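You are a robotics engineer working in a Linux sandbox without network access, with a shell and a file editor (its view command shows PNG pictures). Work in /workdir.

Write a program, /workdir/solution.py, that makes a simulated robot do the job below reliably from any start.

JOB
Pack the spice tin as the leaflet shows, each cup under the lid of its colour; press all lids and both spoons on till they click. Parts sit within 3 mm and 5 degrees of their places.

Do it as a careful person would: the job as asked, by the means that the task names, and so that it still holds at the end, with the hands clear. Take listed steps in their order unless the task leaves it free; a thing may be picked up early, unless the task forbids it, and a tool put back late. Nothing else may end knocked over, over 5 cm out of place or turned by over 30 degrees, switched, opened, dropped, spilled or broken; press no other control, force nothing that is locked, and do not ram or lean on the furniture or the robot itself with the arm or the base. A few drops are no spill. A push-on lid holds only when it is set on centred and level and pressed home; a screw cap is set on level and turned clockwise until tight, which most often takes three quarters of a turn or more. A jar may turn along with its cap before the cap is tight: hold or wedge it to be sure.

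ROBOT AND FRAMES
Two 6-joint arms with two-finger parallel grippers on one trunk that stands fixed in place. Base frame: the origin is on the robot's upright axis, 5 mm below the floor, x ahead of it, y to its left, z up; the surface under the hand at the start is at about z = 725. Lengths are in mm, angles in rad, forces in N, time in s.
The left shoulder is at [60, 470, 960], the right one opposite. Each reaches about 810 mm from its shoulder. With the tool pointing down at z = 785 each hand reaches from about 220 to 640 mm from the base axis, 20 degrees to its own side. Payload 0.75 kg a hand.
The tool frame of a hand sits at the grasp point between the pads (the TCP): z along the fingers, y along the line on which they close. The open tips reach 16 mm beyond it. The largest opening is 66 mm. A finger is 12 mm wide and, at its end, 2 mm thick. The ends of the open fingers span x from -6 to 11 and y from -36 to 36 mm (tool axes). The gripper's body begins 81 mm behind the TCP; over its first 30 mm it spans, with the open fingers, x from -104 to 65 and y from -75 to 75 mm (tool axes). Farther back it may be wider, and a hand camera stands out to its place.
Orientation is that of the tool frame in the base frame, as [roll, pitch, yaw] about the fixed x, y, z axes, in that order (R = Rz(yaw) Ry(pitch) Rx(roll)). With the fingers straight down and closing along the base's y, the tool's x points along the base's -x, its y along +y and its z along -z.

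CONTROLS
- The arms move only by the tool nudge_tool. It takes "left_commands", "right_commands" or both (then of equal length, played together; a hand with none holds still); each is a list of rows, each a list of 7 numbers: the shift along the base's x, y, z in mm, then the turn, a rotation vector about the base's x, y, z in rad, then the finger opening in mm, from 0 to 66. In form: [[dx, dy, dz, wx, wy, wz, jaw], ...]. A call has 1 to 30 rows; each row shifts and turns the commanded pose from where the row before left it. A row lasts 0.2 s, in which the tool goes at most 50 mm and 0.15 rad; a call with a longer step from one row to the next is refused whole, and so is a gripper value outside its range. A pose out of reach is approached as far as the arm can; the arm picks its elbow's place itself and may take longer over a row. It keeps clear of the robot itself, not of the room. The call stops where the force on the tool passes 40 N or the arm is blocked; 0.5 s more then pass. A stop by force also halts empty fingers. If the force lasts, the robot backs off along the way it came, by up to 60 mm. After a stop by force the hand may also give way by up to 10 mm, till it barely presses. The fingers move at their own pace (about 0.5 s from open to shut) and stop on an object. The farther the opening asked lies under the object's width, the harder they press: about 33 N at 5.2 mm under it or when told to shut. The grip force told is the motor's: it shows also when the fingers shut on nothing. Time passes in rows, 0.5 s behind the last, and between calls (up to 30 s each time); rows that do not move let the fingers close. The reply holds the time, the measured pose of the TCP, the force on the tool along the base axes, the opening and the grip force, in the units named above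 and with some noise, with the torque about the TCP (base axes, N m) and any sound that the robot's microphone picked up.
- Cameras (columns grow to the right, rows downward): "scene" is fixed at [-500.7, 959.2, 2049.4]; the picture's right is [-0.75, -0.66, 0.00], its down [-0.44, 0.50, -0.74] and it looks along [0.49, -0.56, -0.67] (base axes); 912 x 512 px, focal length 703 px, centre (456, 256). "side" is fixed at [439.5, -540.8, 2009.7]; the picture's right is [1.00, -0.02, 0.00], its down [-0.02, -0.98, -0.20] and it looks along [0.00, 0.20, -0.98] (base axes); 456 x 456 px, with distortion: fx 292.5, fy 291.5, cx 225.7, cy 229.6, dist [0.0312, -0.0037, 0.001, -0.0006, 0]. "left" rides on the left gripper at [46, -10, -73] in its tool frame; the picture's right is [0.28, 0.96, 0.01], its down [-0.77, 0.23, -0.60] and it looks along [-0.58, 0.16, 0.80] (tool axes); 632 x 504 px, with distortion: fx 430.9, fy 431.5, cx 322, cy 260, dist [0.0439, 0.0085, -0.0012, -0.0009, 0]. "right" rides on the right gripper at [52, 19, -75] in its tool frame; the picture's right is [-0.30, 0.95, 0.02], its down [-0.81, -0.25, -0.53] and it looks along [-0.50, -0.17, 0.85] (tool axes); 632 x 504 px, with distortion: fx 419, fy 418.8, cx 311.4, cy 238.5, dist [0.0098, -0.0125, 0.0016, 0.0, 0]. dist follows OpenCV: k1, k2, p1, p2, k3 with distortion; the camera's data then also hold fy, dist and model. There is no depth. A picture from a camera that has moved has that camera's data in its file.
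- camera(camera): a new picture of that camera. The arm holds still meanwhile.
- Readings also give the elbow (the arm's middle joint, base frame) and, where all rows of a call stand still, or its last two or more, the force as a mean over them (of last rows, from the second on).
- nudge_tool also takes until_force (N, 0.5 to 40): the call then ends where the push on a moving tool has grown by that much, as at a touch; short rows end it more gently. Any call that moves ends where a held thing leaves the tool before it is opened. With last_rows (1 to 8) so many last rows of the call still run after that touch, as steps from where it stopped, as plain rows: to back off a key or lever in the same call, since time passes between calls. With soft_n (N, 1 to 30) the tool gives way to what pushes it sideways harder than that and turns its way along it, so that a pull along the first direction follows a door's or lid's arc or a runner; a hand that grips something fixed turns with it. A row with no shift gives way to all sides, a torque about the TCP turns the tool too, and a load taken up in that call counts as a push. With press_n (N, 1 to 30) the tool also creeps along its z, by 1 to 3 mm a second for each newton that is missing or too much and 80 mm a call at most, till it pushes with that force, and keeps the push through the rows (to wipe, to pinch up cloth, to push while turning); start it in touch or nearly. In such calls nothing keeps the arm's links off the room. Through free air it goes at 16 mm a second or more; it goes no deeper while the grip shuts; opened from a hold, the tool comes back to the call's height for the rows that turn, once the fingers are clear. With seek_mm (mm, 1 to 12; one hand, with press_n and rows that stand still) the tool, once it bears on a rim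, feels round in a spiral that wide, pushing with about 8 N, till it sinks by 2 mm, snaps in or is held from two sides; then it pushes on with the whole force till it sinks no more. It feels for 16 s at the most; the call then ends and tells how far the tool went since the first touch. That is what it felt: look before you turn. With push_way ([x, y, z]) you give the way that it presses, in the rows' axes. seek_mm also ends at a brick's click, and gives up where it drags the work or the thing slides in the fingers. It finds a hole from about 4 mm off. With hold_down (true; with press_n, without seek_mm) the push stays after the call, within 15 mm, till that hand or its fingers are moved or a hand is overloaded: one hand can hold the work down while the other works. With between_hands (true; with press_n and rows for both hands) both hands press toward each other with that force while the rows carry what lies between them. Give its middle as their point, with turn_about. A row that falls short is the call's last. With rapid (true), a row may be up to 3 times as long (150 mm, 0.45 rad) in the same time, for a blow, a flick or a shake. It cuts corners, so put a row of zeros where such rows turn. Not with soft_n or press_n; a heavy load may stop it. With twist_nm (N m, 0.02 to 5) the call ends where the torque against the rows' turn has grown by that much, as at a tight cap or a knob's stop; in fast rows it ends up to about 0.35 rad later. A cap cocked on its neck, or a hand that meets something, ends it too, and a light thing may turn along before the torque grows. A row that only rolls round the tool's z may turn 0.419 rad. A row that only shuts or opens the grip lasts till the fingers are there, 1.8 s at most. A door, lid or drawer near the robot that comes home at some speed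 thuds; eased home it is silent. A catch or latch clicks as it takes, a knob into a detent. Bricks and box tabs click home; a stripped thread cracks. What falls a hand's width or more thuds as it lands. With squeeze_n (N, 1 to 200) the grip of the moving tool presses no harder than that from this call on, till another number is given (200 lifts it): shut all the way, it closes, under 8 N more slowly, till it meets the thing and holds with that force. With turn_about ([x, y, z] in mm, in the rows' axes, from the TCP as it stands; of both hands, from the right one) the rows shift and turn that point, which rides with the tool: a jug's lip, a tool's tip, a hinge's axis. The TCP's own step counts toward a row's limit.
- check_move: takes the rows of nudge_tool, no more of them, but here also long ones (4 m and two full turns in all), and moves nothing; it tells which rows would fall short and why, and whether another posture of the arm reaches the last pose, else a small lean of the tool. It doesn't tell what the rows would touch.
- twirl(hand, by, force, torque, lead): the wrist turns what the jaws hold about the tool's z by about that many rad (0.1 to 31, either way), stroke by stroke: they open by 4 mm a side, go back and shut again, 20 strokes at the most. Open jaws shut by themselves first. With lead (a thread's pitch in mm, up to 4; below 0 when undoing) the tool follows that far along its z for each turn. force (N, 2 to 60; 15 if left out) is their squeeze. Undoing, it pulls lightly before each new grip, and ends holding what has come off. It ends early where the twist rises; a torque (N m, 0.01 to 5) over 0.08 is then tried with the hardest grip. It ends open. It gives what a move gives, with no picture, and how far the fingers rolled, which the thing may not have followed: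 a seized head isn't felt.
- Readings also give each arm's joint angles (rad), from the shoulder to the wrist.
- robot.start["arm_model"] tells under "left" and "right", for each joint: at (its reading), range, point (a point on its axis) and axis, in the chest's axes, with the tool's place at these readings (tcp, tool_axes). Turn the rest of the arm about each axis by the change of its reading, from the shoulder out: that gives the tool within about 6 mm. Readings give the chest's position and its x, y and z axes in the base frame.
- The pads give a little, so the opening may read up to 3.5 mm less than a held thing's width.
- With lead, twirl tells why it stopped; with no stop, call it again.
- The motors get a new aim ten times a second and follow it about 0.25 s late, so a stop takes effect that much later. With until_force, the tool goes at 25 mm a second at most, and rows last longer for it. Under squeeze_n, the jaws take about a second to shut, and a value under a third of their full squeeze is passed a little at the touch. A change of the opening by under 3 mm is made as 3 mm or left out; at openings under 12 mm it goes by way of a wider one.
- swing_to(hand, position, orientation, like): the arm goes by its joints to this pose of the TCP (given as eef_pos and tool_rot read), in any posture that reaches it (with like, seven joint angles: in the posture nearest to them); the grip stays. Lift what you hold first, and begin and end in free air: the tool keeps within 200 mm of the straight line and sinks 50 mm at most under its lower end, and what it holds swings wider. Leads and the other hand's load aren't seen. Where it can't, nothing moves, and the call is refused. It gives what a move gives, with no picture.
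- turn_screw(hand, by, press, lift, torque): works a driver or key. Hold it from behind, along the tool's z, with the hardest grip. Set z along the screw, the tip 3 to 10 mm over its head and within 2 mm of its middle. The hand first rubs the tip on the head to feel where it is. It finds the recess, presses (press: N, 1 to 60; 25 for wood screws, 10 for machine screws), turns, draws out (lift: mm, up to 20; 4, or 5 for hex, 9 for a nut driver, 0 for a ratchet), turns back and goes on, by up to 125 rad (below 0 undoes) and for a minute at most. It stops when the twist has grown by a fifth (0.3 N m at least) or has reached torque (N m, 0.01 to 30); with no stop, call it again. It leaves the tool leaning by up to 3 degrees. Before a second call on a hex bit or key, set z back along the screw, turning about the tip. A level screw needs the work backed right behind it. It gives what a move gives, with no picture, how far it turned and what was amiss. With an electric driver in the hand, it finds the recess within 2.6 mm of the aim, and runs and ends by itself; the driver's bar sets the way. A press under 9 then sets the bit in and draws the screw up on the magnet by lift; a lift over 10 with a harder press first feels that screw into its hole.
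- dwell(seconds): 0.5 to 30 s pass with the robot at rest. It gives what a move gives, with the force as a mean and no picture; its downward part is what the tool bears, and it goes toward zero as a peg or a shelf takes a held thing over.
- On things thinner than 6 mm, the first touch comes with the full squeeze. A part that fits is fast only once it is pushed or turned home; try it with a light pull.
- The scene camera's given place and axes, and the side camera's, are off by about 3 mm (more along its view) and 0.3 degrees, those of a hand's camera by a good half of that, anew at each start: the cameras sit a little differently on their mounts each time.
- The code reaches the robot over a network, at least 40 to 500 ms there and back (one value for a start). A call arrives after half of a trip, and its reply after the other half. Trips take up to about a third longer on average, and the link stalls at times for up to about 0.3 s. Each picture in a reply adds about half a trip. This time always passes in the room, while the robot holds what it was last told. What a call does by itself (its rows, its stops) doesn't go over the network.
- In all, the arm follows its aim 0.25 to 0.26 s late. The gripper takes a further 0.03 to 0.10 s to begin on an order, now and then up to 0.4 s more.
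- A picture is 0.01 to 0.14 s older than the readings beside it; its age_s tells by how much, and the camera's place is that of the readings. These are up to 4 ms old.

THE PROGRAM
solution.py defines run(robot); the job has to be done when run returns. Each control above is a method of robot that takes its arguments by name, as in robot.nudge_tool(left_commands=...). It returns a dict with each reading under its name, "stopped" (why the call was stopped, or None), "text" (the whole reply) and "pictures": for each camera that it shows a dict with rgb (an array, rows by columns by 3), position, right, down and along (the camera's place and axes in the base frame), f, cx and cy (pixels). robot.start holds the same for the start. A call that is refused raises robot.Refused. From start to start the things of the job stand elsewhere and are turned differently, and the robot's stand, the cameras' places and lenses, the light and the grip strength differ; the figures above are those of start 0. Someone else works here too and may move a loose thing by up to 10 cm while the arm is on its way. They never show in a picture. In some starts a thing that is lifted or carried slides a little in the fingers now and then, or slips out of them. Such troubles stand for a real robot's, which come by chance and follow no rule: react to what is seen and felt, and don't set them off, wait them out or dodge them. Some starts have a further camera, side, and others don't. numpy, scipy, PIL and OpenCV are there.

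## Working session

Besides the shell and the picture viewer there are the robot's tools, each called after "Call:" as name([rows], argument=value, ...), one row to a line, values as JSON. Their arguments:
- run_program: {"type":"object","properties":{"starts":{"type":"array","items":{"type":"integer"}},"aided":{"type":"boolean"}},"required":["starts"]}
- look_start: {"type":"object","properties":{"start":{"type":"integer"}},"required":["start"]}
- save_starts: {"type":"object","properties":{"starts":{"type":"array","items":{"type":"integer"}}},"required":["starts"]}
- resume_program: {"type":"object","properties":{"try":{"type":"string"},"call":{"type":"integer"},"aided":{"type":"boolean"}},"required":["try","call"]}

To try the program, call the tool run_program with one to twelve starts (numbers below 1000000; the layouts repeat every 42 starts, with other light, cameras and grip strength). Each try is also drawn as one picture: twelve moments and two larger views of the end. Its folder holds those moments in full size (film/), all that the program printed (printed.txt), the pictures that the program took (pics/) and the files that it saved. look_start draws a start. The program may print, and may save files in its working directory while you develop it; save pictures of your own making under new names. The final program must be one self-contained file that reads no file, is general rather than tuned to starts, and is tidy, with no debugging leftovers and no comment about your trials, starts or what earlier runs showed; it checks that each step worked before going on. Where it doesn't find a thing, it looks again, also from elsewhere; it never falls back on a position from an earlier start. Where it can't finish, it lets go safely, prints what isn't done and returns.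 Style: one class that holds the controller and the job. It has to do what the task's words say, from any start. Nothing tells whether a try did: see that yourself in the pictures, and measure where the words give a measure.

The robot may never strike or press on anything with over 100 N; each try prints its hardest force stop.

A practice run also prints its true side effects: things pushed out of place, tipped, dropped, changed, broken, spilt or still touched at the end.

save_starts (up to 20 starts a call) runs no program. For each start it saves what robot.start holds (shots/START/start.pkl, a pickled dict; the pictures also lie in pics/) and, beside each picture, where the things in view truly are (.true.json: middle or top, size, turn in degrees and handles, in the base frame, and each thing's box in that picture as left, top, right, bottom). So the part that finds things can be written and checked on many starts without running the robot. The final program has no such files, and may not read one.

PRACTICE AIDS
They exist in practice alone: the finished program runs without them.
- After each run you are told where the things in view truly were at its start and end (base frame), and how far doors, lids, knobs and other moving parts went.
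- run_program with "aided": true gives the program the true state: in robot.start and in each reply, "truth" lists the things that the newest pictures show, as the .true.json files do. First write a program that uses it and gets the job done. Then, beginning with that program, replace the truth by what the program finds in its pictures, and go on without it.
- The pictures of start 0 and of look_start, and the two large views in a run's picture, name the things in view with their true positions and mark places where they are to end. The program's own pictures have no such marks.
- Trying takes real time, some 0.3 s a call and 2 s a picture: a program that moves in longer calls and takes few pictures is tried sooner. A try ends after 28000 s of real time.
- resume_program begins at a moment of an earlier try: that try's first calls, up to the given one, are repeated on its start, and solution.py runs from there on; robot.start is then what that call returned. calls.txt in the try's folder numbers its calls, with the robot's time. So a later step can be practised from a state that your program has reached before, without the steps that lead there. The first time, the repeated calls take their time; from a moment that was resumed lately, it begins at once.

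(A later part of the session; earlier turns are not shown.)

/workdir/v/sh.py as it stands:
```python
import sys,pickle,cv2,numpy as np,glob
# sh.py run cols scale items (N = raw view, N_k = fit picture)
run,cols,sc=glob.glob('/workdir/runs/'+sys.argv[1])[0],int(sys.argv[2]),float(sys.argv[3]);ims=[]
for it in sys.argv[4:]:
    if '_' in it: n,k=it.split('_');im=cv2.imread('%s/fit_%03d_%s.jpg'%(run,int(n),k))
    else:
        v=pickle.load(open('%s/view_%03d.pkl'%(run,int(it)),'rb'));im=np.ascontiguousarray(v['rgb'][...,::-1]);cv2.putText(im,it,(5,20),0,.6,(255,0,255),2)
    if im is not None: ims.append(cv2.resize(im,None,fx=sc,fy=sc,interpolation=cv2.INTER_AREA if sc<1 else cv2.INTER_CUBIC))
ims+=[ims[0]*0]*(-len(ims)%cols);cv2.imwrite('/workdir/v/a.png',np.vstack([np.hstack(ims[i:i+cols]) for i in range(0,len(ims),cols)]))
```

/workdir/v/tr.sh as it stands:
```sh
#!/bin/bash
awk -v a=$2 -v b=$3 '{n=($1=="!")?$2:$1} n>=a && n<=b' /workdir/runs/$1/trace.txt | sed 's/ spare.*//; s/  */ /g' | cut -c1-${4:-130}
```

Call:
run_program(starts=[19,11,24], aided=true)

```text
start 19: the program ran to its end; ended at 828 s after 424 calls; force stops 0; side effects: none; picture: runs/041_start19/film.png
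truly, at the start (base frame, mm): round spice tin middle [481.0, -20.0, 743.0], turned -82.0 degrees; salt cup middle [635.0, -303.0, 736.0], turned -81.0 degrees; turmeric cup middle [572.0, -261.0, 736.0], turned 98.0 degrees; mustard cup middle [554.0, -346.0, 736.0], turned -146.0 degrees; chilli cup middle [507.0, -222.0, 736.0], turned 176.0 degrees; cardamom cup middle [621.0, -213.0, 736.0], turned -174.0 degrees; masala cup middle [576.0, -160.0, 736.0], turned -49.0 degrees; cumin cup middle [505.0, -292.0, 736.0], turned -43.0 degrees; white cup lid middle [407.0, 360.0, 727.0], turned 1.0 degrees; yellow cup lid middle [354.0, 410.0, 727.0], turned -76.0 degrees; black cup lid middle [506.0, 438.0, 727.0], turned -31.0 degrees; red cup lid middle [375.0, 480.0, 727.0], turned 7.0 degrees; green cup lid middle [456.0, 493.0, 727.0], turned -130.0 degrees; orange cup lid middle [475.0, 364.0, 727.0], turned 13.0 degrees; brown cup lid middle [427.0, 421.0, 727.0], turned -179.0 degrees; glass tin lid middle [488.0, 204.0, 736.0], turned -161.0 degrees
truly, at the end (base frame, mm): round spice tin middle [462.0, -22.0, 743.0], turned -84.0 degrees; salt cup middle [458.0, -21.0, 736.0], turned -48.0 degrees; turmeric cup middle [422.0, -63.0, 736.0], turned 127.0 degrees; mustard cup middle [476.0, -79.0, 736.0], turned -39.0 degrees; chilli cup middle [513.0, -31.0, 749.0], turned 97.0 degrees; cardamom cup middle [621.0, -213.0, 736.0], turned -174.0 degrees; masala cup middle [576.0, -160.0, 736.0], turned -49.0 degrees; cumin cup middle [505.0, -292.0, 736.0], turned -43.0 degrees; white cup lid middle [407.0, 360.0, 727.0], turned 1.0 degrees; yellow cup lid middle [354.0, 410.0, 727.0], turned -76.0 degrees; black cup lid middle [506.0, 438.0, 727.0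], turned -31.0 degrees; red cup lid middle [375.0, 480.0, 727.0], turned 7.0 degrees; green cup lid middle [456.0, 493.0, 727.0], turned -130.0 degrees; orange cup lid middle [475.0, 364.0, 727.0], turned 13.0 degrees; brown cup lid middle [427.0, 421.0, 727.0], turned -179.0 degrees; glass tin lid middle [488.0, 204.0, 736.0], turned -161.0 degrees
66 survey size 1.033 [479.4 -22.3 713.7] [613, 646]
  seek 76 80 tin [84.7 12.7  0.9]
  seek 90 94 tin [9.6 0.3 0.2]
  seek 104 108 tin [5.  0.3 0.4]
141 wh r1/24 ; 170 ye r0/6 1.0; 202 bl r1/18 1.6; 
 T 238 red cup could not be lined up

 T 263 red cup could not be lined up
  ! 279 {'stopped': 'stopped in row 6 (right hand): the held thing left the tool; the commanded pose is now the measured one'}

 T 279 right arm was stopped: stopped in row 6 (right hand): the held thi
  seek 280 297 red cup [0. 0. 0.]
297 re r3/48 >; 
 T 297 red cup was not found
  seek 301 318 red cup [0. 0. 0.]
318 re r4/48 >; 
 T 318 red cup was not found
  seek 322 339 red cup [0. 0. 0.]
339 re r4/48 >; 
 T 339 red cup was not found
  seek 343 360 red cup [0. 0. 0.]
360 re r4/48 >; 
 T 360 red cup was not found
  seek 364 381 red cup [0. 0. 0.]
381 re r4/48 >; 
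 T 381 red cup was not found
  seek 385 402 red cup [0. 0. 0.]
402 re r4/48 >; 
 T 402 red cup was not found
  seek 406 423 red cup [0. 0. 0.]
423 re r4/48 >; 
 T 423 red cup was not found
Stopped because the red cup was not found. Not packed: red cup, green cup, orange cup, brown cup, white lid, yellow lid, black lid, red lid, green lid, orange lid, brown lid, glass lid, first spoon, second spoon.
END 424 827.8

start 11: the program ran to its end; ended at 2083 s after 1092 calls; force stops 1, the hardest at 40 N; side effects: none; picture: runs/041_start11/film.png
truly, at the start (base frame, mm): round spice tin middle [294.0, -59.0, 755.0], turned 109.0 degrees; salt cup middle [499.0, -338.0, 747.0], turned 110.0 degrees; turmeric cup middle [341.0, -355.0, 747.0], turned -119.0 degrees; mustard cup middle [392.0, -217.0, 747.0], turned -127.0 degrees; chilli cup middle [339.0, -277.0, 747.0], turned -56.0 degrees; cardamom cup middle [426.0, -285.0, 747.0], turned 114.0 degrees; masala cup middle [477.0, -240.0, 747.0], turned 60.0 degrees; cumin cup middle [437.0, -370.0, 747.0], turned -138.0 degrees; white cup lid middle [292.0, 386.0, 739.0], turned 35.0 degrees; yellow cup lid middle [364.0, 394.0, 739.0], turned 96.0 degrees; black cup lid middle [333.0, 335.0, 739.0], turned -75.0 degrees; red cup lid middle [211.0, 378.0, 739.0], turned -145.0 degrees; green cup lid middle [242.0, 442.0, 739.0], turned -129.0 degrees; orange cup lid middle [315.0, 454.0, 739.0], turned 119.0 degrees; brown cup lid middle [272.0, 312.0, 739.0], turned 148.0 degrees; glass tin lid middle [340.0, 163.0, 747.0], turned -146.0 degrees
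truly, at the end (base frame, mm): round spice tin middle [294.0, -56.0, 755.0], turned 111.0 degrees; salt cup middle [294.0, -56.0, 747.0], turned 156.0 degrees; turmeric cup middle [237.0, -59.0, 747.0], turned -133.0 degrees; mustard cup middle [268.0, -108.0, 747.0], turned -95.0 degrees; chilli cup middle [325.0, -104.0, 747.0], turned 36.0 degrees; cardamom cup middle [351.0, -53.0, 747.0], turned 87.0 degrees; masala cup middle [320.0, -5.0, 747.0], turned 109.0 degrees; cumin cup middle [263.0, -9.0, 747.0], turned -31.0 degrees; white cup lid middle [294.0, -56.0, 771.0], turned -83.0 degrees; yellow cup lid middle [237.0, -59.0, 771.0], turned 32.0 degrees; black cup lid middle [268.0, -108.0, 771.0], turned 151.0 degrees; red cup lid middle [325.0, -104.0, 771.0], turned -41.0 degrees; green cup lid middle [351.0, -53.0, 771.0], turned 38.0 degrees; orange cup lid middle [320.0, -5.0, 771.0], turned 46.0 degrees; brown cup lid middle [263.0, -9.0, 771.0], turned 120.0 degrees; glass tin lid middle [294.0, -56.0, 793.0], turned -175.0 degrees
66 survey size 1.040 [298.5 -58.1 726.4] [476, 579]
95 wh r0/0 ; 123 ye r0/12 1.4; 152 bl r0/12 1.4; 186 re r0/12 1.4; 215 gr r0/12 1.4; 244 or r0/18 3.3; 277 br r1/6 3.3; 307 wh l1/18 1.9; 339 ye l1/12 2.1; 377 bl l2/36 2.2; 411 re l3/42 2.3; 440 gr l2/30 2.3; 485 or l0/6 2.1; 514 br l0/0 2.0; 514-572 tidy 1.3 1.0
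604 gl l0/18 [ 0.  0. 49.]; 622 se l6/42 >; 654 se l0/6 ok; 672 fi l8/48 >;   ! 706 {'stopped': 'stopped in row 2 (left hand): the force on the tool passed its limit at 40 N (the readings are from after the stop); the commanded pose is now the measured one'}

 T 706 left arm was stopped: stopped in row 2 (left hand): the force on t

 T 706 first spoon did not click

 T 734 first spoon did not click

 T 773 first spoon did not click
782 fi l2/24 >; 793 fi l2/24 >; 
 T 793 fingers missed the first spoon
  seek 796 800 first spoon [ 28.2 -82.8  -0.4]
800 fi l2/24 >; 
 T 800 first spoon was moved

 T 834 first spoon could not be lined up

 T 860 first spoon could not be lined up

 T 886 first spoon could not be lined up
895 fi l2/24 >; 
 T 936 first spoon did not click

 T 967 first spoon did not click

 T 992 first spoon could not be lined up
1001 fi l2/24 >; 
 T 1034 first spoon did not click

 T 1056 first spoon did not click

 T 1081 first spoon could not be lined up
1090 fi l2/24 >; Stopped because the first spoon could not be lined up. Not packed: first spoon.
END 1092 2083.0

start 24: the program ran to its end; ended at 1707 s after 941 calls; force stops 2, the hardest at 40 N; side effects: none; picture: runs/041_start24/film.png
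truly, at the start (base frame, mm): round spice tin middle [583.0, -83.0, 747.0], turned -75.0 degrees; salt cup middle [439.0, -353.0, 740.0], turned 172.0 degrees; turmeric cup middle [477.0, -247.0, 740.0], turned 134.0 degrees; mustard cup middle [545.0, -232.0, 740.0], turned -101.0 degrees; chilli cup middle [515.0, -384.0, 740.0], turned -73.0 degrees; cardamom cup middle [585.0, -347.0, 740.0], turned 23.0 degrees; masala cup middle [619.0, -257.0, 740.0], turned -109.0 degrees; cumin cup middle [514.0, -320.0, 740.0], turned -3.0 degrees; white cup lid middle [642.0, 414.0, 732.0], turned -99.0 degrees; yellow cup lid middle [535.0, 369.0, 732.0], turned 144.0 degrees; black cup lid middle [628.0, 285.0, 732.0], turned -96.0 degrees; red cup lid middle [597.0, 342.0, 732.0], turned 59.0 degrees; green cup lid middle [580.0, 420.0, 732.0], turned 62.0 degrees; orange cup lid middle [554.0, 290.0, 732.0], turned -90.0 degrees; brown cup lid middle [672.0, 354.0, 732.0], turned -100.0 degrees; glass tin lid middle [585.0, 159.0, 740.0], turned 50.0 degrees
truly, at the end (base frame, mm): round spice tin middle [465.0, -26.0, 747.0], turned -84.0 degrees; salt cup middle [466.0, -23.0, 740.0], turned -159.0 degrees; turmeric cup middle [431.0, -58.0, 740.0], turned 150.0 degrees; mustard cup middle [479.0, -76.0, 740.0], turned -31.0 degrees; chilli cup middle [513.0, -40.0, 740.0], turned -119.0 degrees; cardamom cup middle [501.0, 11.0, 740.0], turned 81.0 degrees; masala cup middle [453.0, 25.0, 740.0], turned -38.0 degrees; cumin cup middle [417.0, -9.0, 740.0], turned -55.0 degrees; white cup lid middle [466.0, -23.0, 761.0], turned -153.0 degrees; yellow cup lid middle [431.0, -58.0, 761.0], turned 132.0 degrees; black cup lid middle [479.0, -76.0, 761.0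], turned -74.0 degrees; red cup lid middle [513.0, -40.0, 761.0], turned 103.0 degrees; green cup lid middle [501.0, 11.0, 761.0], turned 18.0 degrees; orange cup lid middle [102.0, 174.0, 56.0], turned 178.0 degrees; brown cup lid middle [673.0, 354.0, 732.0], turned -100.0 degrees; glass tin lid middle [585.0, 159.0, 740.0], turned 50.0 degrees

 T 320 brown cup was moved
356 br r1/24 1.7; 
 T 388 white lid could not be lined up
410 wh l2/42 2.8; 441 ye l3/42 5.4;   seek 454 459 tin [-0.6 -1.4  0.1]

 T 459 tin was moved
  ! 486 {'stopped': 'stopped in row 2 (left hand): the force on the tool passed its limit at 40 N (the readings are from after the stop); the commanded pose is now the measured one'}

 T 486 left arm was stopped: stopped in row 2 (left hand): the force on t

 T 486 black lid did not click

 T 501 black lid could not be lined up

 T 507 thing is in the way of the black lid

 T 513 thing is in the way of the black lid

 T 519 thing is in the way of the black lid

 T 525 thing is in the way of the black lid
  seek 526 530 black lid [ 1.  -2.9 -3.1]
530 bl l6/54 >; 573 bl l7/54 4.6; 
 T 603 red lid could not be lined up

 T 607 red lid cannot be set down as it is held

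 T 611 red lid cannot be set down as it is held
620 re l6/54 >;   ! 655 {'stopped': 'stopped in row 2 (left hand): the force on the tool passed its limit at 40 N (the readings are from after the stop); the commanded pose is now the measured one'}

 T 655 left arm was stopped: stopped in row 2 (left hand): the force on t

 T 655 red lid did not click

 T 659 red lid cannot be set down as it is held

 T 663 red lid cannot be set down as it is held

 T 669 thing is in the way of the red lid

 T 675 thing is in the way of the red lid
684 re l6/54 >; 723 re l6/54 4.4; 
 T 751 green lid could not be lined up
773 gr l3/42 5.1;   seek 786 791 tin [ 1.8 -2.1  0.8]

 T 791 tin was moved
  ! 795 {'stopped': 'stopped in row 9 (left hand): the held thing left the tool; the commanded pose is now the measured one', 'heard': 'thud, thud'}

 T 795 left arm was stopped: stopped in row 9 (left hand): the held thing
  seek 796 814 orange lid [0. 0. 0.]
814 or l1/24 >; 
 T 814 orange lid was not found
  seek 817 835 orange lid [0. 0. 0.]
835 or l1/24 >; 
 T 835 orange lid was not found
  seek 838 856 orange lid [0. 0. 0.]
856 or l1/24 >; 
 T 856 orange lid was not found
  seek 859 877 orange lid [0. 0. 0.]
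877 or l1/24 >; 
 T 877 orange lid was not found
  seek 880 898 orange lid [0. 0. 0.]
898 or l1/24 >; 
 T 898 orange lid was not found
  seek 901 919 orange lid [0. 0. 0.]
919 or l1/24 >; 
 T 919 orange lid was not found
  seek 922 940 orange lid [0. 0. 0.]
940 or l1/24 >; 
 T 940 orange lid was not found
Stopped because the orange lid was not found. Not packed: orange lid, brown lid, glass lid, first spoon, second spoon.
END 941 1707.2
```

```bash
cd /workdir; head -c 900 runs/041_start24/printed.txt; echo; bash v/tr.sh 041_start19 203 281
```

```text
66 survey size 0.931 [579.7 -88.1 718.2] [644, 762]
  seek 76 80 tin [ 9.4 -5.7  0.2]

 T 88 fingers did not get down to the tin
  seek 98 102 tin [ 6.4 -9.   0.3]
  seek 113 118 tin [ 1.7 -1.5  0.1]
147 wh r1/24 ; 179 ye r0/6 1.0; 217 bl r1/18 1.3; 252 re r2/42 1.5; 285 gr r2/48 1.4; 313 or r2/48 1.5;   seek 316 320 brown cup [ 5.9 62.9  0.5]
320 br r1/24 >; 
 T 320 brown cup was moved
356 br r1/24 1.7; 
 T 388 white lid could not be lined up
410 wh l2/42 2.8; 441 ye l3/42 5.4;   seek 454 459 tin [-0.6 -1.4  0.1]

 T 459 tin was moved
  ! 486 {'stopped': 'stopped in row 2 (left hand): the force on the tool passed its limit at 40 N (the readings are from after the stop); the commanded pose is now the measured one'}

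 T 486 left arm was stopped: stopped in row 2 (left hand): the force on t

 T 486 black lid did not click

 T 501 black lid could not be lined up

 T 507 thing is in the way 
203 409.2 r goal [ 482.5 -261.7 823.1] miss [-0.1 0.6 0.1] [-1.5 -0.6 3.1] F [2.1 1.4 6.7] w 66.0
206 412.1 r goal [ 500.9 -227.3 780.7] miss [-1.9 -0.8 -0.9] [-2.5 3.3 5.6] F [-4.7 -2.7 5. ] w 66.0
207 413.5 r goal [ 501. -227.3 775.7] miss [0.8 0.5 1. ] [ 0.2 -1.3 2.3] F [-10.6 -3.7 5.6] w 66.0
209 416.2 r goal [ 501. -227.3 767.3] miss [1.4 0.8 1.5] [-0.8 -7.2 4.9] F [3.4 1.1 5. ] w 66.0
210 417.8 r goal [ 500.9 -227.3 764.3] miss [0.6 0.4 0.1] [-0.9 -5.1 4. ] F [3. 1. 5.5] w 66.0
 210 GUIDE [0.7 0.4 0.1] to [0] calls 4
212 421.2 r goal [ 501.7 -226.8 819.4] miss [-1. -1.3 -2.3] [-5.7 3.3 3.2] F [ -2. 0. -10.3] w 53.6
 213 HOLD red cup w 53.6 [-0.4 0.6 0.1] [-7.8 4.4 4. ]
215 428.9 r goal [381.6 -9.9 843.6] miss [-0.9 -0. -0.2] [ 4.5 3.4 -4.7] F [1.5 1.9 5.3] w 52.4
 216 HOLD red cup w 52.4 [ 1.3 -0. 3.9] [-0.9 24.5 0.5]
 216 SEE [459.9 -24.3 713.3] head 224.2 ti ti ye [1.2 0.5 0.8]
217 431.8 r goal [506.6 -39. 839.5] miss [-2.3 -0.2 -2.3] [-3.9 6.1 -4.3] F [-14.1 -18.7 0. ] w 52.4
218 433.4 r goal [507.9 -39. 818.6] miss [-2.1 1.3 -0.7] [0. 3.8 2.5] F [-14.3 -16.6 2.5] w 52.4
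 218 GUIDE [-2.3 1.3 48.5] to [49.2] calls 1
219 434.8 r goal [510.4 -39.7 815.6] miss [-1.2 1.1 -0.3] [-0.4 -1.5 -0.8] F [-15.1 -17. 2.5] w 52.4
220 436.0 r goal [510.3 -39.7 813.1] miss [-0.5 2.4 1.7] [ 8.2 -3. 2. ] F [-0.4 1.3 3.9] w 52.4
221 437.4 r goal [510.1 -40.1 810.6] miss [-1.6 2. -0.6] [2.2 2. 2. ] F [14.9 20.6 -6.6] w 52.4
222 438.5 r goal [510.2 -40.2 808.6] miss [-1.2 1.7 0.9] [ 0.9 -0.3 -0.7] F [15.9 22.3 -7.2] w 52.4
 222 GUIDE [-1.2 1.7 2.9] to [2] calls 4
223 440.5 r goal [509.1 -38.6 819.5] miss [-1.2 -0.3 -1.9] [-1.7 6.8 0.1] F [-6.5 -8.8 3.2] w 52.4
224 441.7 r goal [510.2 -39.8 815.6] miss [-1. 2.3 -0.3] [ 1.7 -1.3 3. ] F [-3.6 -2.2 3.5] w 52.4
225 442.9 r goal [510.1 -39.9 813.1] miss [-1.5 1.8 0.1] [0.2 1.2 3.8] F [16.9 21.9 -6.8] w 52.4
226 444.1 r goal [510.2 -39.9 810.6] miss [-1.7 0.5 -0.6] [ 2.9 1.5 -1.3] F [-1. 0.2 3.3] w 52.4
227 445.2 r goal [510.3 -40.1 808.6] miss [-1.7 0.6 -0.1] [-0.4 0.6 1.4] F [-14.5 -16.9 4. ] w 52.4
 227 GUIDE [-1.8 0.6 1.9] to [2] calls 4
228 447.2 r goal [508.5 -39.4 818.5] miss [-0.5 1.5 1.3] [10.6 -0.6 -2.6] F [2.4 3.6 4.3] w 52.4
229 448.6 r goal [509.8 -40.4 815.6] miss [-0.8 1.8 0.7] [ 3.9 -0.6 2.7] F [3. 4.5 4.6] w 52.4
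230 449.8 r goal [509.9 -39.9 813.1] miss [-1.3 -0.1 -1.6] [ 4.4 5. -4.1] F [-13.5 -17. 2.4] w 52.4
231 450.8 r goal [510.1 -40.1 810.6] miss [-1.5 0.1 -0.7] [-1.5 3.3 0.5] F [-15.3 -18.5 2.2] w 52.4
232 451.9 r goal [510.3 -40. 808.6] miss [-2. -0. -0.5] [-1.6 1.7 0.7] F [-13.9 -17.7 2.5] w 52.4
 232 GUIDE [-2.1 -0.1 1.5] to [2] calls 4
233 453.9 r goal [508.3 -40. 818.1] miss [0.2 0.8 1.6] [ 4.8 -2.1 -3.8] F [0.8 0.6 3.9] w 52.4
234 455.3 r goal [509.7 -40.1 815.6] miss [-1.4 1.6 -0.1] [1. 1.3 3.6] F [-1.8 -1.1 3.6] w 52.4
235 456.5 r goal [509.8 -40.2 813.1] miss [-1.2 1.3 -0.9] [ 0.9 2. -2.2] F [-2.9 -2.4 4.1] w 52.4
236 457.6 r goal [509.9 -40.2 810.6] miss [-1. 2.1 1.4] [ 4.4 -2.2 1.8] F [1.7 2.8 3.8] w 52.4
237 459.0 r goal [509.8 -40.5 808.6] miss [-1. 1.8 -0.9] [-0.8 2.3 1.1] F [1.9 4.4 4.6] w 52.4
 237 GUIDE [-1.2 1.8 1.1] to [2] calls 4
238 461.0 r goal [508.8 -38.7 817.7] miss [-1.4 -0.2 -0.9] [1.5 4.3 1. ] F [-3.4 -4.2 4.1] w 52.4
 238 TROUBLE put the red cup could not be lined up
239 463.2 r goal [507.4 -38.9 871.8] miss [-0.5 -1. -0.9] [-2.9 3.2 -6. ] F [ 1.3 0.2 -9.2] w 52.4
 240 HOLD red cup w 52.4 [-0.1 -0. 0.2] [ 0.5 -0.6 -0.3]
241 465.2 r goal [390.6 -0.4 847.3] miss [ 0.3 0.2 -0.4] [ 2.2 5.4 -4.6] F [0.6 2.7 4.4] w 52.4
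 242 HOLD red cup w 52.4 [-0. -0. 0.1] [-0.2 -0.3 0.1]
 242 SEE [460. -24.6 713.2] head 224.4 ti ti ye bl [1. 0.5 0.8]
243 468.2 r goal [506.5 -39.1 839.3] miss [-2.7 0.5 -2.5] [ 0.2 4.2 -1.6] F [-15.2 -18.1 1.2] w 52.4
244 469.8 r goal [507.7 -39.4 818.6] miss [-1.7 2.2 1.5] [ 3.6 2.6 -1.7] F [ -9.1 -11.2 3.9] w 52.4
 244 GUIDE [-1.8 2.4 50.7] to [49.2] calls 1
245 471.4 r goal [510.1 -40.2 815.6] miss [-1.6 1.2 -1.5] [-0.1 0.7 -1.1] F [-13.2 -14.9 3.5] w 52.4
246 472.6 r goal [510.2 -40.2 813.1] miss [-1.7 1.2 -0.7] [0. 1.3 0.4] F [-13.8 -16.2 4.1] w 52.4
247 473.7 r goal [510.3 -40.2 810.6] miss [-1.7 1.8 0.3] [ 1.7 -0.6 1.6] F [-10.8 -11.9 3.4] w 52.4
248 474.9 r goal [510.2 -40.3 808.6] miss [-0.7 1.6 -0.4] [ 3. -1. -0.9] F [1.9 3.1 2.9] w 52.4
 248 GUIDE [-0.6 1.7 1.6] to [2] calls 4
249 476.9 r goal [509.5 -38.7 818.3] miss [0.3 0.5 1.7] [10.2 -4.5 -2.8] F [2.8 2.8 5.4] w 52.4
250 478.3 r goal [509.6 -40.6 815.6] miss [-1.5 1.3 0.1] [2.9 3.1 1. ] F [17.9 21.8 -6.3] w 52.4
251 479.6 r goal [509.8 -40.1 813.1] miss [-1.6 0.1 -1.4] [ 3.8 4.2 -3.8] F [-11.4 -14.4 2.5] w 52.4
252 480.8 r goal [510. -40.2 810.6] miss [-2.2 0.5 -1.3] [-1.1 3.1 0.9] F [-15. -17.5 3.1] w 52.4
253 482.0 r goal [510.2 -40.2 808.6] miss [-1.8 1. -1.1] [-0.8 0.1 -0.4] F [-14.8 -18. 3.2] w 52.4
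 253 GUIDE [-1.8 0.9 0.9] to [2] calls 4
254 484.0 r goal [508.3 -39.2 817.5] miss [ 0.2 -0.8 -1.7] [-1.5 2.4 -2. ] F [-13.6 -18.2 2.4] w 52.4
255 485.2 r goal [509.9 -40. 813.1] miss [-0.8 0.6 0.5] [ 0.1 0.6 -0.2] F [-13.9 -16. 2.5] w 52.4
256 486.3 r goal [509.9 -40. 810.6] miss [-0.1 2.1 1.9] [ 7.5 -2.8 2.8] F [-0.9 -1. 4.2] w 52.4
257 487.7 r goal [509.8 -40.4 808.6] miss [-0.6 2.2 0.8] [3.4 0.3 1.8] F [13.8 18.4 -6.9] w 52.4
 257 GUIDE [-0.6 2.3 2.8] to [2] calls 3
258 489.9 r goal [509.2 -38.2 819.4] miss [-0.4 -0.3 -0.9] [ 3.8 1.9 -0.1] F [ 0.3 -0.3 3.6] w 52.4
259 491.1 r goal [509.9 -40.3 815.6] miss [-1.6 1. -1.7] [0.3 0.1 1.4] F [2.6 5.1 3.4] w 52.4
260 492.0 r goal [509.9 -40.3 813.1] miss [-1. 0.7 0.1] [-1.9 0.4 -1.6] F [-11.5 -12.8 4. ] w 52.4
261 493.2 r goal [509.9 -40.2 810.6] miss [-0.9 1.5 1.2] [ 3.4 -0.7 2.9] F [-8.9 -9.4 3.1] w 52.4
262 494.4 r goal [509.9 -40.4 808.6] miss [-1.3 1.4 0.3] [3.3 0.4 1.6] F [1.8 2.8 3.6] w 52.4
 262 GUIDE [-1.3 1.5 2.3] to [2] calls 4
263 496.4 r goal [508.6 -39. 818.9] miss [-1.1 0.8 1. ] [2.5 3. 3.1] F [-2.3 -2.7 4. ] w 52.4
 263 TROUBLE put the red cup could not be lined up
264 498.5 r goal [507.5 -38.2 874.9] miss [-0.4 -1.2 -1.3] [-5. 3.9 -3.6] F [ 1. 0.4 -8.4] w 52.4
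 265 HOLD red cup w 52.4 [ 0. -0. -0.] [ 0.1 1.1 -0.1]
266 500.6 r goal [390.4 -0.4 847.3] miss [-1. 2.1 0. ] [3.2 2.5 0.6] F [1.6 3.8 4.3] w 52.4
 267 HOLD red cup w 52.4 [ 0. -0. 0.] [-0. 0. 0.]
 267 SEE [459.9 -24.8 713.2] head 224.3 ti ti ye bl [1.1 0.5 0.8]
268 503.5 r goal [506.4 -39.3 839.2] miss [-1.8 0.7 -1. ] [-0.8 0.1 2.4] F [-14.4 -17.4 1. ] w 52.4
269 505.1 r goal [507.4 -39.5 818.5] miss [-1.3 1.4 0.9] [ 5.2 -1. 0.1] F [1.9 3.1 4.6] w 52.4
 269 GUIDE [-1.3 1.7 50.1] to [49.2] calls 1
270 506.5 r goal [509.7 -40.4 815.5] miss [-1.9 0.4 -1. ] [-1.6 3.9 -1.5] F [-13.5 -14.4 2.6] w 52.4
271 507.7 r goal [509.9 -40.4 813.1] miss [-1.9 1.1 -1.6] [-0.8 0.7 1.3] F [-14.7 -16. 2.7] w 52.4
272 508.8 r goal [509.9 -40.3 810.6] miss [-1.9 1.5 -0.4] [ 1.1 -0.3 0.2] F [-11.1 -13.6 3.9] w 52.4
273 510.0 r goal [509.9 -40.4 808.6] miss [-1.1 1.2 -0.5] [ 2.2 1.1 -0.4] F [-12.2 -13.3 2.9] w 52.4
 273 GUIDE [-1.2 1.3 1.5] to [2] calls 4
274 512.0 r goal [508.7 -39.2 818.1] miss [-0.7 1.3 1. ] [ 5.2 -0.1 0.1] F [-1.6 -2.2 3.1] w 52.4
275 513.4 r goal [509.7 -40.5 815.5] miss [-1.1 1.8 0.5] [2.8 0. 1.6] F [2. 4. 4.] w 52.4
276 514.5 r goal [509.7 -40.6 813. ] miss [-1.7 1.7 -0.7] [-0.2 3.1 -1.5] F [-1.5 -1.4 3.3] w 52.4
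277 515.7 r goal [509.9 -40.6 810.6] miss [-1.6 1.8 -0.3] [ 0.7 -0.7 -0.5] F [0. 0.1 4.5] w 52.4
278 516.9 r goal [509.8 -40.6 808.5] miss [-2.3 1.3 -1.4] [-2. 0.6 1.8] F [0.1 0.5 2.6] w 52.4
 278 GUIDE [-2.3 1.2 0.6] to [2] calls 4
 ! 279 {'stopped': 'stopped in row 6 (right hand): the held thing left the tool; the commanded pose is now the measured one'}
279 518.8 r goal [507.6 -39.4 817.2] miss [-0.9 0.2 4.1] [ 0.4 1.6 -1. ] F [ -9.6 -11.7 0.1] w 46.9
 279 TROUBLE put the right arm was stopped: stopped in row 6 (right hand): the held thing left the tool; the commanded pose is now
280 520.8 r goal [506.6 -39.2 861.2] miss [ 5.3 5.5 18.2] [ 24.9 -22.7 -5.6] F [-0.1 -0.2 -7.5] w 46.9
281 522.4 r goal [363. -23.5 973.7] miss [ 4.7 1.9 11. ] [ 5.8 -16.4 -9.8] F [ 1.5 -0.1 -7.4] w 66.0
```

```bash
cd /workdir; grep -h HOLD runs/041_*/trace.txt | python -c "
import sys,re
for l in sys.stdin:
    a=re.findall(r'\[([^\]]*)\]',l);v=[float(x) for x in a[0].split()];w=[float(x) for x in a[1].split()]
    if max(map(abs,v))>1.6 or max(map(abs,w))>45: print(re.sub(' +',' ',l),end='')
"; bash v/tr.sh 041_start24 782 796; python v/sh.py 041_start19 3 0.8 282 284 301
```

```text
 163 HOLD red cup w 54.7 [-2.1 -0.2 -0.3] [-0.2 -0.7 0. ]
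 228 HOLD orange cup w 54.7 [ 0.2 -0. 2.1] [ 2.6 -3.1 -0.5]
 454 HOLD orange lid w 11.9 [ 0.3 -0.1 2.4] [-6.6 -6.6 0.4]
 616 HOLD second spoon w 7.0 [-0.9 3. -0.4] [10.6 -0.7 -7.3]
 666 HOLD first spoon w 7.0 [ 0.3 3.5 -2.9] [20.9 11.9 21. ]
 708 HOLD first spoon w 7.0 [-3.4 0.4 -1. ] [-1.7 23.1 4.6]
 938 HOLD first spoon w 7.0 [-2.8 0.4 -1.2] [ 2.5 17. -2.4]
 969 HOLD first spoon w 7.0 [ 0.8 -0.5 -2.6] [11.6 8.1 -5.1]
 1036 HOLD first spoon w 7.0 [-3.1 0.3 -1. ] [-0.9 19.3 1.3]
 216 HOLD red cup w 52.4 [ 1.3 -0. 3.9] [-0.9 24.5 0.5]
 543 HOLD black lid w 10.6 [ 0.4 -0.1 0.1] [-10. -48. 5.8]
 584 HOLD red lid w 10.6 [ 0.2 0.8 -0.5] [ 0.8 -46.1 -0.7]
 605 HOLD red lid w 10.6 [-0.4 0.1 0.3] [ -8.7 -48.5 4.7]
 631 HOLD red lid w 10.6 [ 0.8 0.9 -1.1] [ -7. -55.4 3.8]
 657 HOLD red lid w 10.6 [-2.1 0.1 -0.4] [ -7. -154.8 5.4]
 666 HOLD red lid w 10.6 [ 3.5 -1. -0.2] [ 21.4 -12.2 -10.7]
 695 HOLD red lid w 10.6 [ 0. 0.9 -1.7] [ 1.9 -3.1 -1.1]
 697 HOLD red lid w 10.6 [ 0.4 -0.4 0.5] [ 9. -53.7 -5.3]
 753 HOLD green lid w 10.6 [-1. 0.4 -0.4] [-25.5 -71. 10.5]
 793 HOLD orange lid w 10.6 [1.1 0.1 4.6] [-3.2 2.8 0.8]
783 1351.5 l goal [554.2 285.9 802.1] miss [-1. 1. -2.] [ 3.7 2.5 -4.9] F [-0.2 -0.1 -8.2] w 10.6
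 784 HOLD orange lid w 10.6 [ 0.4 0.8 -0.4] [-2.5 -8.2 0.6]
785 1355.7 l goal [479.1 63.3 821.8] miss [1.7 0.8 0.5] [-1.6 1.4 -1.9] F [ 2.5 -2.5 5.9] w 10.6
 786 HOLD orange lid w 10.6 [ 0.1 -0. -0.2] [ 1. -1.6 -0.2]
 786 SEE [461. -27.7 718.3] head 223.0 [3.3 4.9 3. 0.1 2. 1.7 1.8]
787 1359.8 l goal [ 330.1 339.5 1085. ] miss [ 1.2 -0.6 -0.2] [-0.7 -7.3 -6.2] F [10.4 -5.4 4.4] w 10.6
788 1362.7 r goal [296.8 11. 978.2] miss [ 4.5 1.7 -5.5] [-6.1 10.3 7.1] F [ -9.7 -20.2 -4.1] w 66.1
790 1366.7 r goal [ 393.3 -181.7 978.2] miss [ 5.1 4.3 -2.1] [-5.9 1.8 2.2] F [14.8 11.9 2.4] w 66.1
 791 TROUBLE put the tin was moved
792 1370.5 l goal [ 331.2 339. 1139.7] miss [-0.5 0.8 0.3] [1.3 3.7 3.3] F [ -7.7 4.1 -10.1] w 10.6
 793 HOLD orange lid w 10.6 [1.1 0.1 4.6] [-3.2 2.8 0.8]
794 1374.8 r goal [ 330.1 -339.5 1085. ] miss [ 3.6 3.5 -7.1] [-3.9 9.6 5.9] F [12.5 7.1 3.8] w 66.1
 ! 795 {'stopped': 'stopped in row 9 (left hand): the held thing left the tool; the commanded pose is now the measured one', 'hear
795 1377.8 l goal [480.7 60.3 822.2] miss [-58.7 109.5 153.6] [-22.8 39.2 103.5] F [-5.4 3.5 -3.7] w 3.4
 795 TROUBLE put the left arm was stopped: stopped in row 9 (left hand): the held thing left the tool; the commanded pose is now t
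796 1379.8 l goal [ 422. 169.8 1015.8] miss [ 1.2 -0.3 9.9] [-13.1 -19.3 -1.4] F [ 0.5 -0.8 -8.3] w 3.4
```

View /workdir/v/a.png

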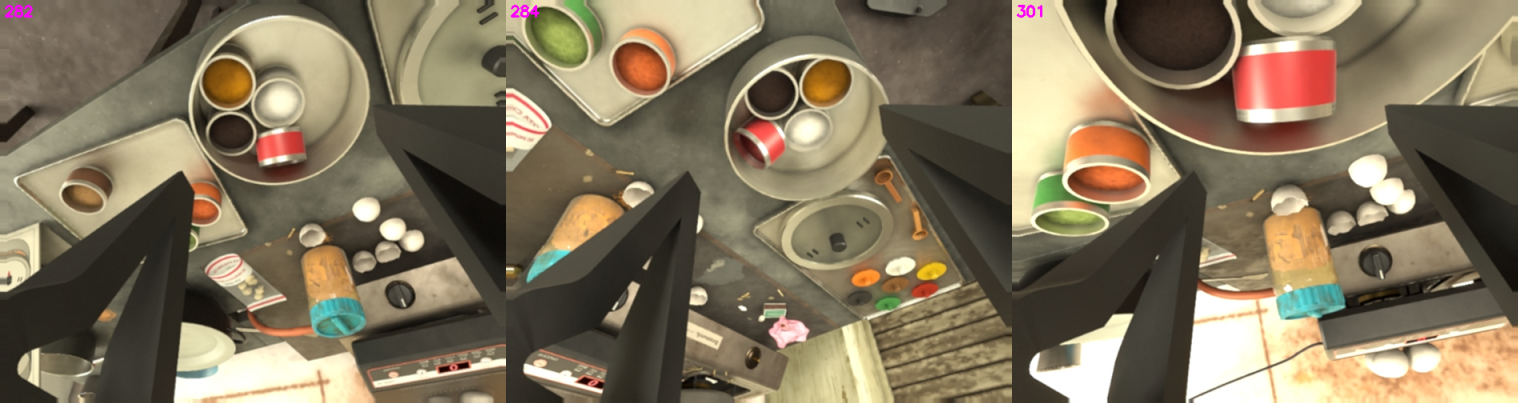

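```bash
cd /workdir; bash v/tr.sh 041_start11 636 654 100; echo; bash v/tr.sh 041_start11 684 734 100 | grep -v GUIDE
```

```text
636 1245.5 l goal [246.7 -47.6 848.7] miss [ 1.5 -0.6 -0.9] [ 3.9 2.7 -5.1] F [ 10.1 -27.7 -3.5] w 7
637 1247.4 l goal [246.9 -47.7 827.1] miss [ 1.2 -0.7 2.6] [-5. -1.6 0.2] F [ 2.3 -5.5 5.8] w 7.0
 637 GUIDE [ 1.2 -0.8 19.3] to [16.7] calls 1
638 1249.1 l goal [246.8 -47.5 824. ] miss [ 0.8 -0. 0.5] [0.1 0. 0.1] F [ 2.8 -5.7 6.6] w 7.0
639 1250.6 l goal [246.8 -47.6 821.5] miss [ 0.7 0.8 -0.5] [1.7 0.2 0.1] F [ 2. -6.4 4.5] w 7.0
640 1252.1 l goal [246.8 -47.6 819. ] miss [0.8 0.4 0.1] [-1.2 -0.3 0.1] F [-3.2 12.1 3.7] w 7.0
641 1253.6 l goal [246.8 -47.6 817. ] miss [ 0.8 -1.1 1.1] [-7.8 -3.1 -0.3] F [ 2.2 -6.1 6.5] w 7.0
 641 GUIDE [ 0.8 -1.3 3.2] to [2] calls 4
642 1255.9 l goal [247.6 -48.7 828.1] miss [-0.1 2.9 -4.5] [10.7 0.9 1.8] F [-7.9 22.9 -0.3] w 7.0
643 1257.4 l goal [246.7 -47.8 821.7] miss [ 0.4 1. -0.4] [ 1.9 0.4 -1.3] F [-8.6 23.2 0.8] w 7.0
644 1259.3 l goal [246.7 -47.6 819. ] miss [ 0.9 -1.9 2.1] [-1.3 -1.5 1.1] F [ 5.2 -17.1 -3.2] w 7.0
645 1261.0 l goal [246.7 -47.6 817. ] miss [ 0.5 -0.2 0. ] [0.7 0.1 0.4] F [ 9. -25.2 -3.9] w 7.0
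 645 GUIDE [ 0.5 -0.2 2. ] to [2] calls 3
646 1262.8 l goal [246.7 -47.6 811.3] miss [ 0.3 -1. 1.2] [-4.7 0.4 0.9] F [ 1.3 -6.2 6. ] w 7.0
 646 GUIDE [ 0.3 -1.1 2.3] to [1.] calls 1
 646 PRESS0 [ 0.3 -1.1 2.3] F [ 6.3 -0.9 6. ]
 647 PRESS [ 0.1 -0.6 0.7] F [ 8.1 -0.5 8.5] 7.0 None
 648 PRESS [ 0.2 -0.4 0.3] F [ 8.8 0.5 10.4] 7.0 None
 649 PRESS [ 0.2 -0.4 0.3] F [17.8 0.1 14.2] 7.0 None
 650 PRESS [ 0.2 -0.4 0.3] F [17.4 -0.2 14.8] 7.0 None
 ! 651 {'heard': 'snap'}
 651 PRESS [ 0.1 -0.4 -0.5] F [21.8 -0.8 17.4] 7.0 snap
 652 PRESS [ 0.1 -0.6 -0.5] F [ 6.1 -0.3 8.9] 7.0 None
654 1274.8 l goal [246.7 -48.1 849.6] miss [-0.6 1.3 -2.6] [ 8.9 3.1 -2.5] F [-1.1 3.3 -8.8] w 20.2
 654 TRANSFER first spoon

 684 HOLD first spoon w 7.0 [-0.3 0.1 -0.4] [ 2.8 0.5 -2.7]
685 1352.3 l goal [320.1 -50.2 856.7] miss [-0.2 -0. 2.2] [-1.2 -3.7 -3.2] F [ 3.2 -5. 6.2] w 7.0
 686 HOLD first spoon w 7.0 [ 0.2 -0.2 -0.3] [ 7.3 4.4 -0.2]
 686 SEE [299.2 -58.7 725.2] head 182.0 ti gl [1.2 1. 0.3 0.9 0.7 0.2 0.4]
687 1354.7 l goal [350.1 -39.9 847.9] miss [-1. 1.9 -3.1] [8. 7.8 1.1] F [-9.7 14.5 1.7] w 7.0
688 1356.6 l goal [350.2 -40.1 826.8] miss [-0.2 0.4 -0.6] [5.2 2.7 2. ] F [-13.5 20.8 2.5] w 7.0
689 1359.0 l goal [350.1 -39.9 823.7] miss [ 1.1 -0.9 0.9] [-0.6 -3.6 0.2] F [ 15. -25. -4.8] w 7.0
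690 1360.5 l goal [350. -39.9 821.2] miss [1. 0. 1.] [ 0.4 -0.9 -1.1] F [ 12.5 -20.3 -4.7] w 7.0
691 1362.0 l goal [350. -39.9 818.7] miss [ 0.4 0.4 -1.2] [-5.9 -2.8 3.1] F [ 4.5 -7.5 5.2] w 7.0
692 1363.3 l goal [349.9 -39.8 816.6] miss [0.5 0.3 0.9] [0. 0. 0.] F [ 1.3 -2.5 5.7] w 7.0
 693 PRESS0 [ 0.1 -0.7 2.1] F [ 6. -0.4 5.6]
 694 PRESS [ 0.3 -0.8 1.9] F [10.7 1. 8.7] 7.0 None
 695 PRESS [ 0.3 -0.9 1.5] F [17.3 1.1 12.9] 7.0 None
 696 PRESS [ 0.3 -0.9 1.5] F [18.6 0.9 13.9] 7.0 None
 697 PRESS [ 0.4 -0.8 1.5] F [22.7 0.8 15.7] 7.0 None
 698 PRESS [ 0.1 -0.6 1.6] F [20.2 -0.9 16. ] 7.0 None
 699 PRESS [0. 0.2 1. ] F [21.3 1.1 18.4] 7.0 None
 700 PRESS [-0. 0.6 0.1] F [ 8.8 -0.1 19.3] 7.0 None
 701 PRESS [-0. 1. -0.2] F [ 4.3 0.7 20.6] 7.0 None
 702 PRESS [-0.3 1.4 -0.2] F [-1.7 0.7 22.5] 7.0 None
 703 PRESS [-0.4 2. -1.3] F [-10.2 0.3 24.3] 7.0 None
 704 PRESS [-0.6 3.1 -3.7] F [-16.7 -0.4 26.4] 7.0 None
 705 PRESS [-0.7 3.3 -3.9] F [-23.7 0.3 30. ] 7.0 None
 ! 706 {'stopped': 'stopped in row 2 (left hand): the force on the tool passed its limit at 40 N (th
 706 PRESS [-0.9 2.9 -4.1] F [5. 0.1 2.9] 7.0 None
 706 TROUBLE _press the left arm was stopped: stopped in row 2 (left hand): the force on the tool pa
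 706 TROUBLE put the first spoon did not click
707 1384.6 l goal [349.1 -37.3 861.2] miss [ 2.1 -3.8 12.2] [-20.4 -11.5 -7.6] F [-2.6 3.5 -8.6] w 7
 708 HOLD first spoon w 7.0 [-3.4 0.4 -1. ] [-1.7 23.1 4.6]
709 1387.1 l goal [320.2 -50.3 855.9] miss [ 3.1 -2.8 11.1] [-17.9 -10.9 -2.8] F [ 2.4 -5.4 6. ] w 7
 710 HOLD first spoon w 7.0 [ 0.1 -0.2 -0.2] [ 1.8 -2.5 -5.6]
 710 SEE [299.1 -58.5 725.2] head 182.0 ti gl [1.2 1. 0.3 0.9 0.7 0.2 0.4]
711 1389.5 l goal [349.5 -36. 845.4] miss [ 2.1 -1.5 4.4] [-6.1 -7.4 -2. ] F [ 2.8 -5.6 6. ] w 7.0
712 1391.5 l goal [349.4 -35.9 824.1] miss [1. 0.3 3.1] [-6.5 -2.5 3.8] F [ 1.9 -2.2 4.8] w 7.0
713 1393.2 l goal [349.5 -36. 821.2] miss [-1. 1.3 0.1] [-2.2 3.2 1.1] F [-12. 21.3 1.4] w 7.0
714 1394.7 l goal [349.6 -36. 818.7] miss [-0.9 0.4 0.6] [ 0.4 0.4 -0.2] F [-12.8 20.9 0.5] w 7.0
715 1396.2 l goal [349.6 -36. 816.2] miss [ 0.8 -0.5 2.7] [-5.5 -4.8 0.4] F [-6. 8.7 3.5] w 7.0
716 1397.9 l goal [349.5 -35.9 814.1] miss [ 0.9 -0.4 1.1] [-6.6 -4.2 2.3] F [ 3.4 -6. 4.6] w 7.0
717 1400.2 l goal [350.4 -36.3 825.2] miss [ 0.7 -0.5 1.4] [-2.6 -2.9 -4.6] F [ 3.5 -4.9 6.6] w 7.0
718 1402.0 l goal [349.6 -36. 821.2] miss [ 1.1 -0.9 2.3] [-1.7 -1.7 0.6] F [ 3.2 -4. 6. ] w 7.0
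719 1403.7 l goal [349.5 -35.9 818.6] miss [ 1. -0.5 1.5] [-0. -0.7 0.9] F [ 2.6 -4.4 6.1] w 7.0
720 1405.4 l goal [349.5 -35.9 816.1] miss [0.9 0.1 1.1] [0.8 0.7 1.7] F [ 2.7 -4.8 5.1] w 7.0
721 1406.9 l goal [349.5 -35.9 814.2] miss [0.9 0.1 1. ] [ 0.2 -0.5 0.2] F [ 3.9 -4.9 5.4] w 7.0
 722 PRESS0 [0.9 0.3 2. ] F [ 5.6 -0.9 6. ]
 723 PRESS [-0.1 1.2 -0.6] F [-6.8 -0.7 6.1] 7.0 None
 724 PRESS [-0.1 1.2 -0.6] F [ 0.2 -0. 8.8] 7.0 None
 725 PRESS [-0. 1.1 -0.6] F [-4.8 0.3 11.3] 7.0 None
 726 PRESS [-0. 1. -1.1] F [-12.1 0.7 14.3] 7.0 None
 727 PRESS [-0.1 1. -1.1] F [ 0.9 0.9 18.6] 7.0 None
 728 PRESS [-0.1 1.1 -1.2] F [-18.4 0.2 18.6] 7.0 None
 729 PRESS [-0. 1.1 -1.3] F [-9.6 0.3 22.7] 7.0 None
 730 PRESS [-0. 1.1 -1.3] F [-14. 1.5 27. ] 7.0 None
 731 PRESS [-0.1 1.1 -1.3] F [-15.1 1.5 28. ] 7.0 None
 732 PRESS [-0.1 1.2 -1.8] F [-23.8 1.1 29.8] 7.0 None
 733 PRESS [ 0.1 1. -1.9] F [-13.5 2. 33.7] 7.0 None
 734 PRESS [ 0.2 0.4 -1.7] F [16.1 2.2 11.3] 7.0 None
 734 TROUBLE put the first spoon did not click
```

```bash
cd /workdir; ls runs/041_start11 | grep -E 'fit_(686|710|635)'; python v/sh.py 041_start11 3 0.8 635_1 635_3 686_1 686_3 710_1 710_3
```

```text
fit_635_1.jpg
fit_635_2.jpg
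fit_635_3.jpg
fit_686_1.jpg
fit_686_2.jpg
fit_686_3.jpg
fit_710_1.jpg
fit_710_2.jpg
fit_710_3.jpg
```

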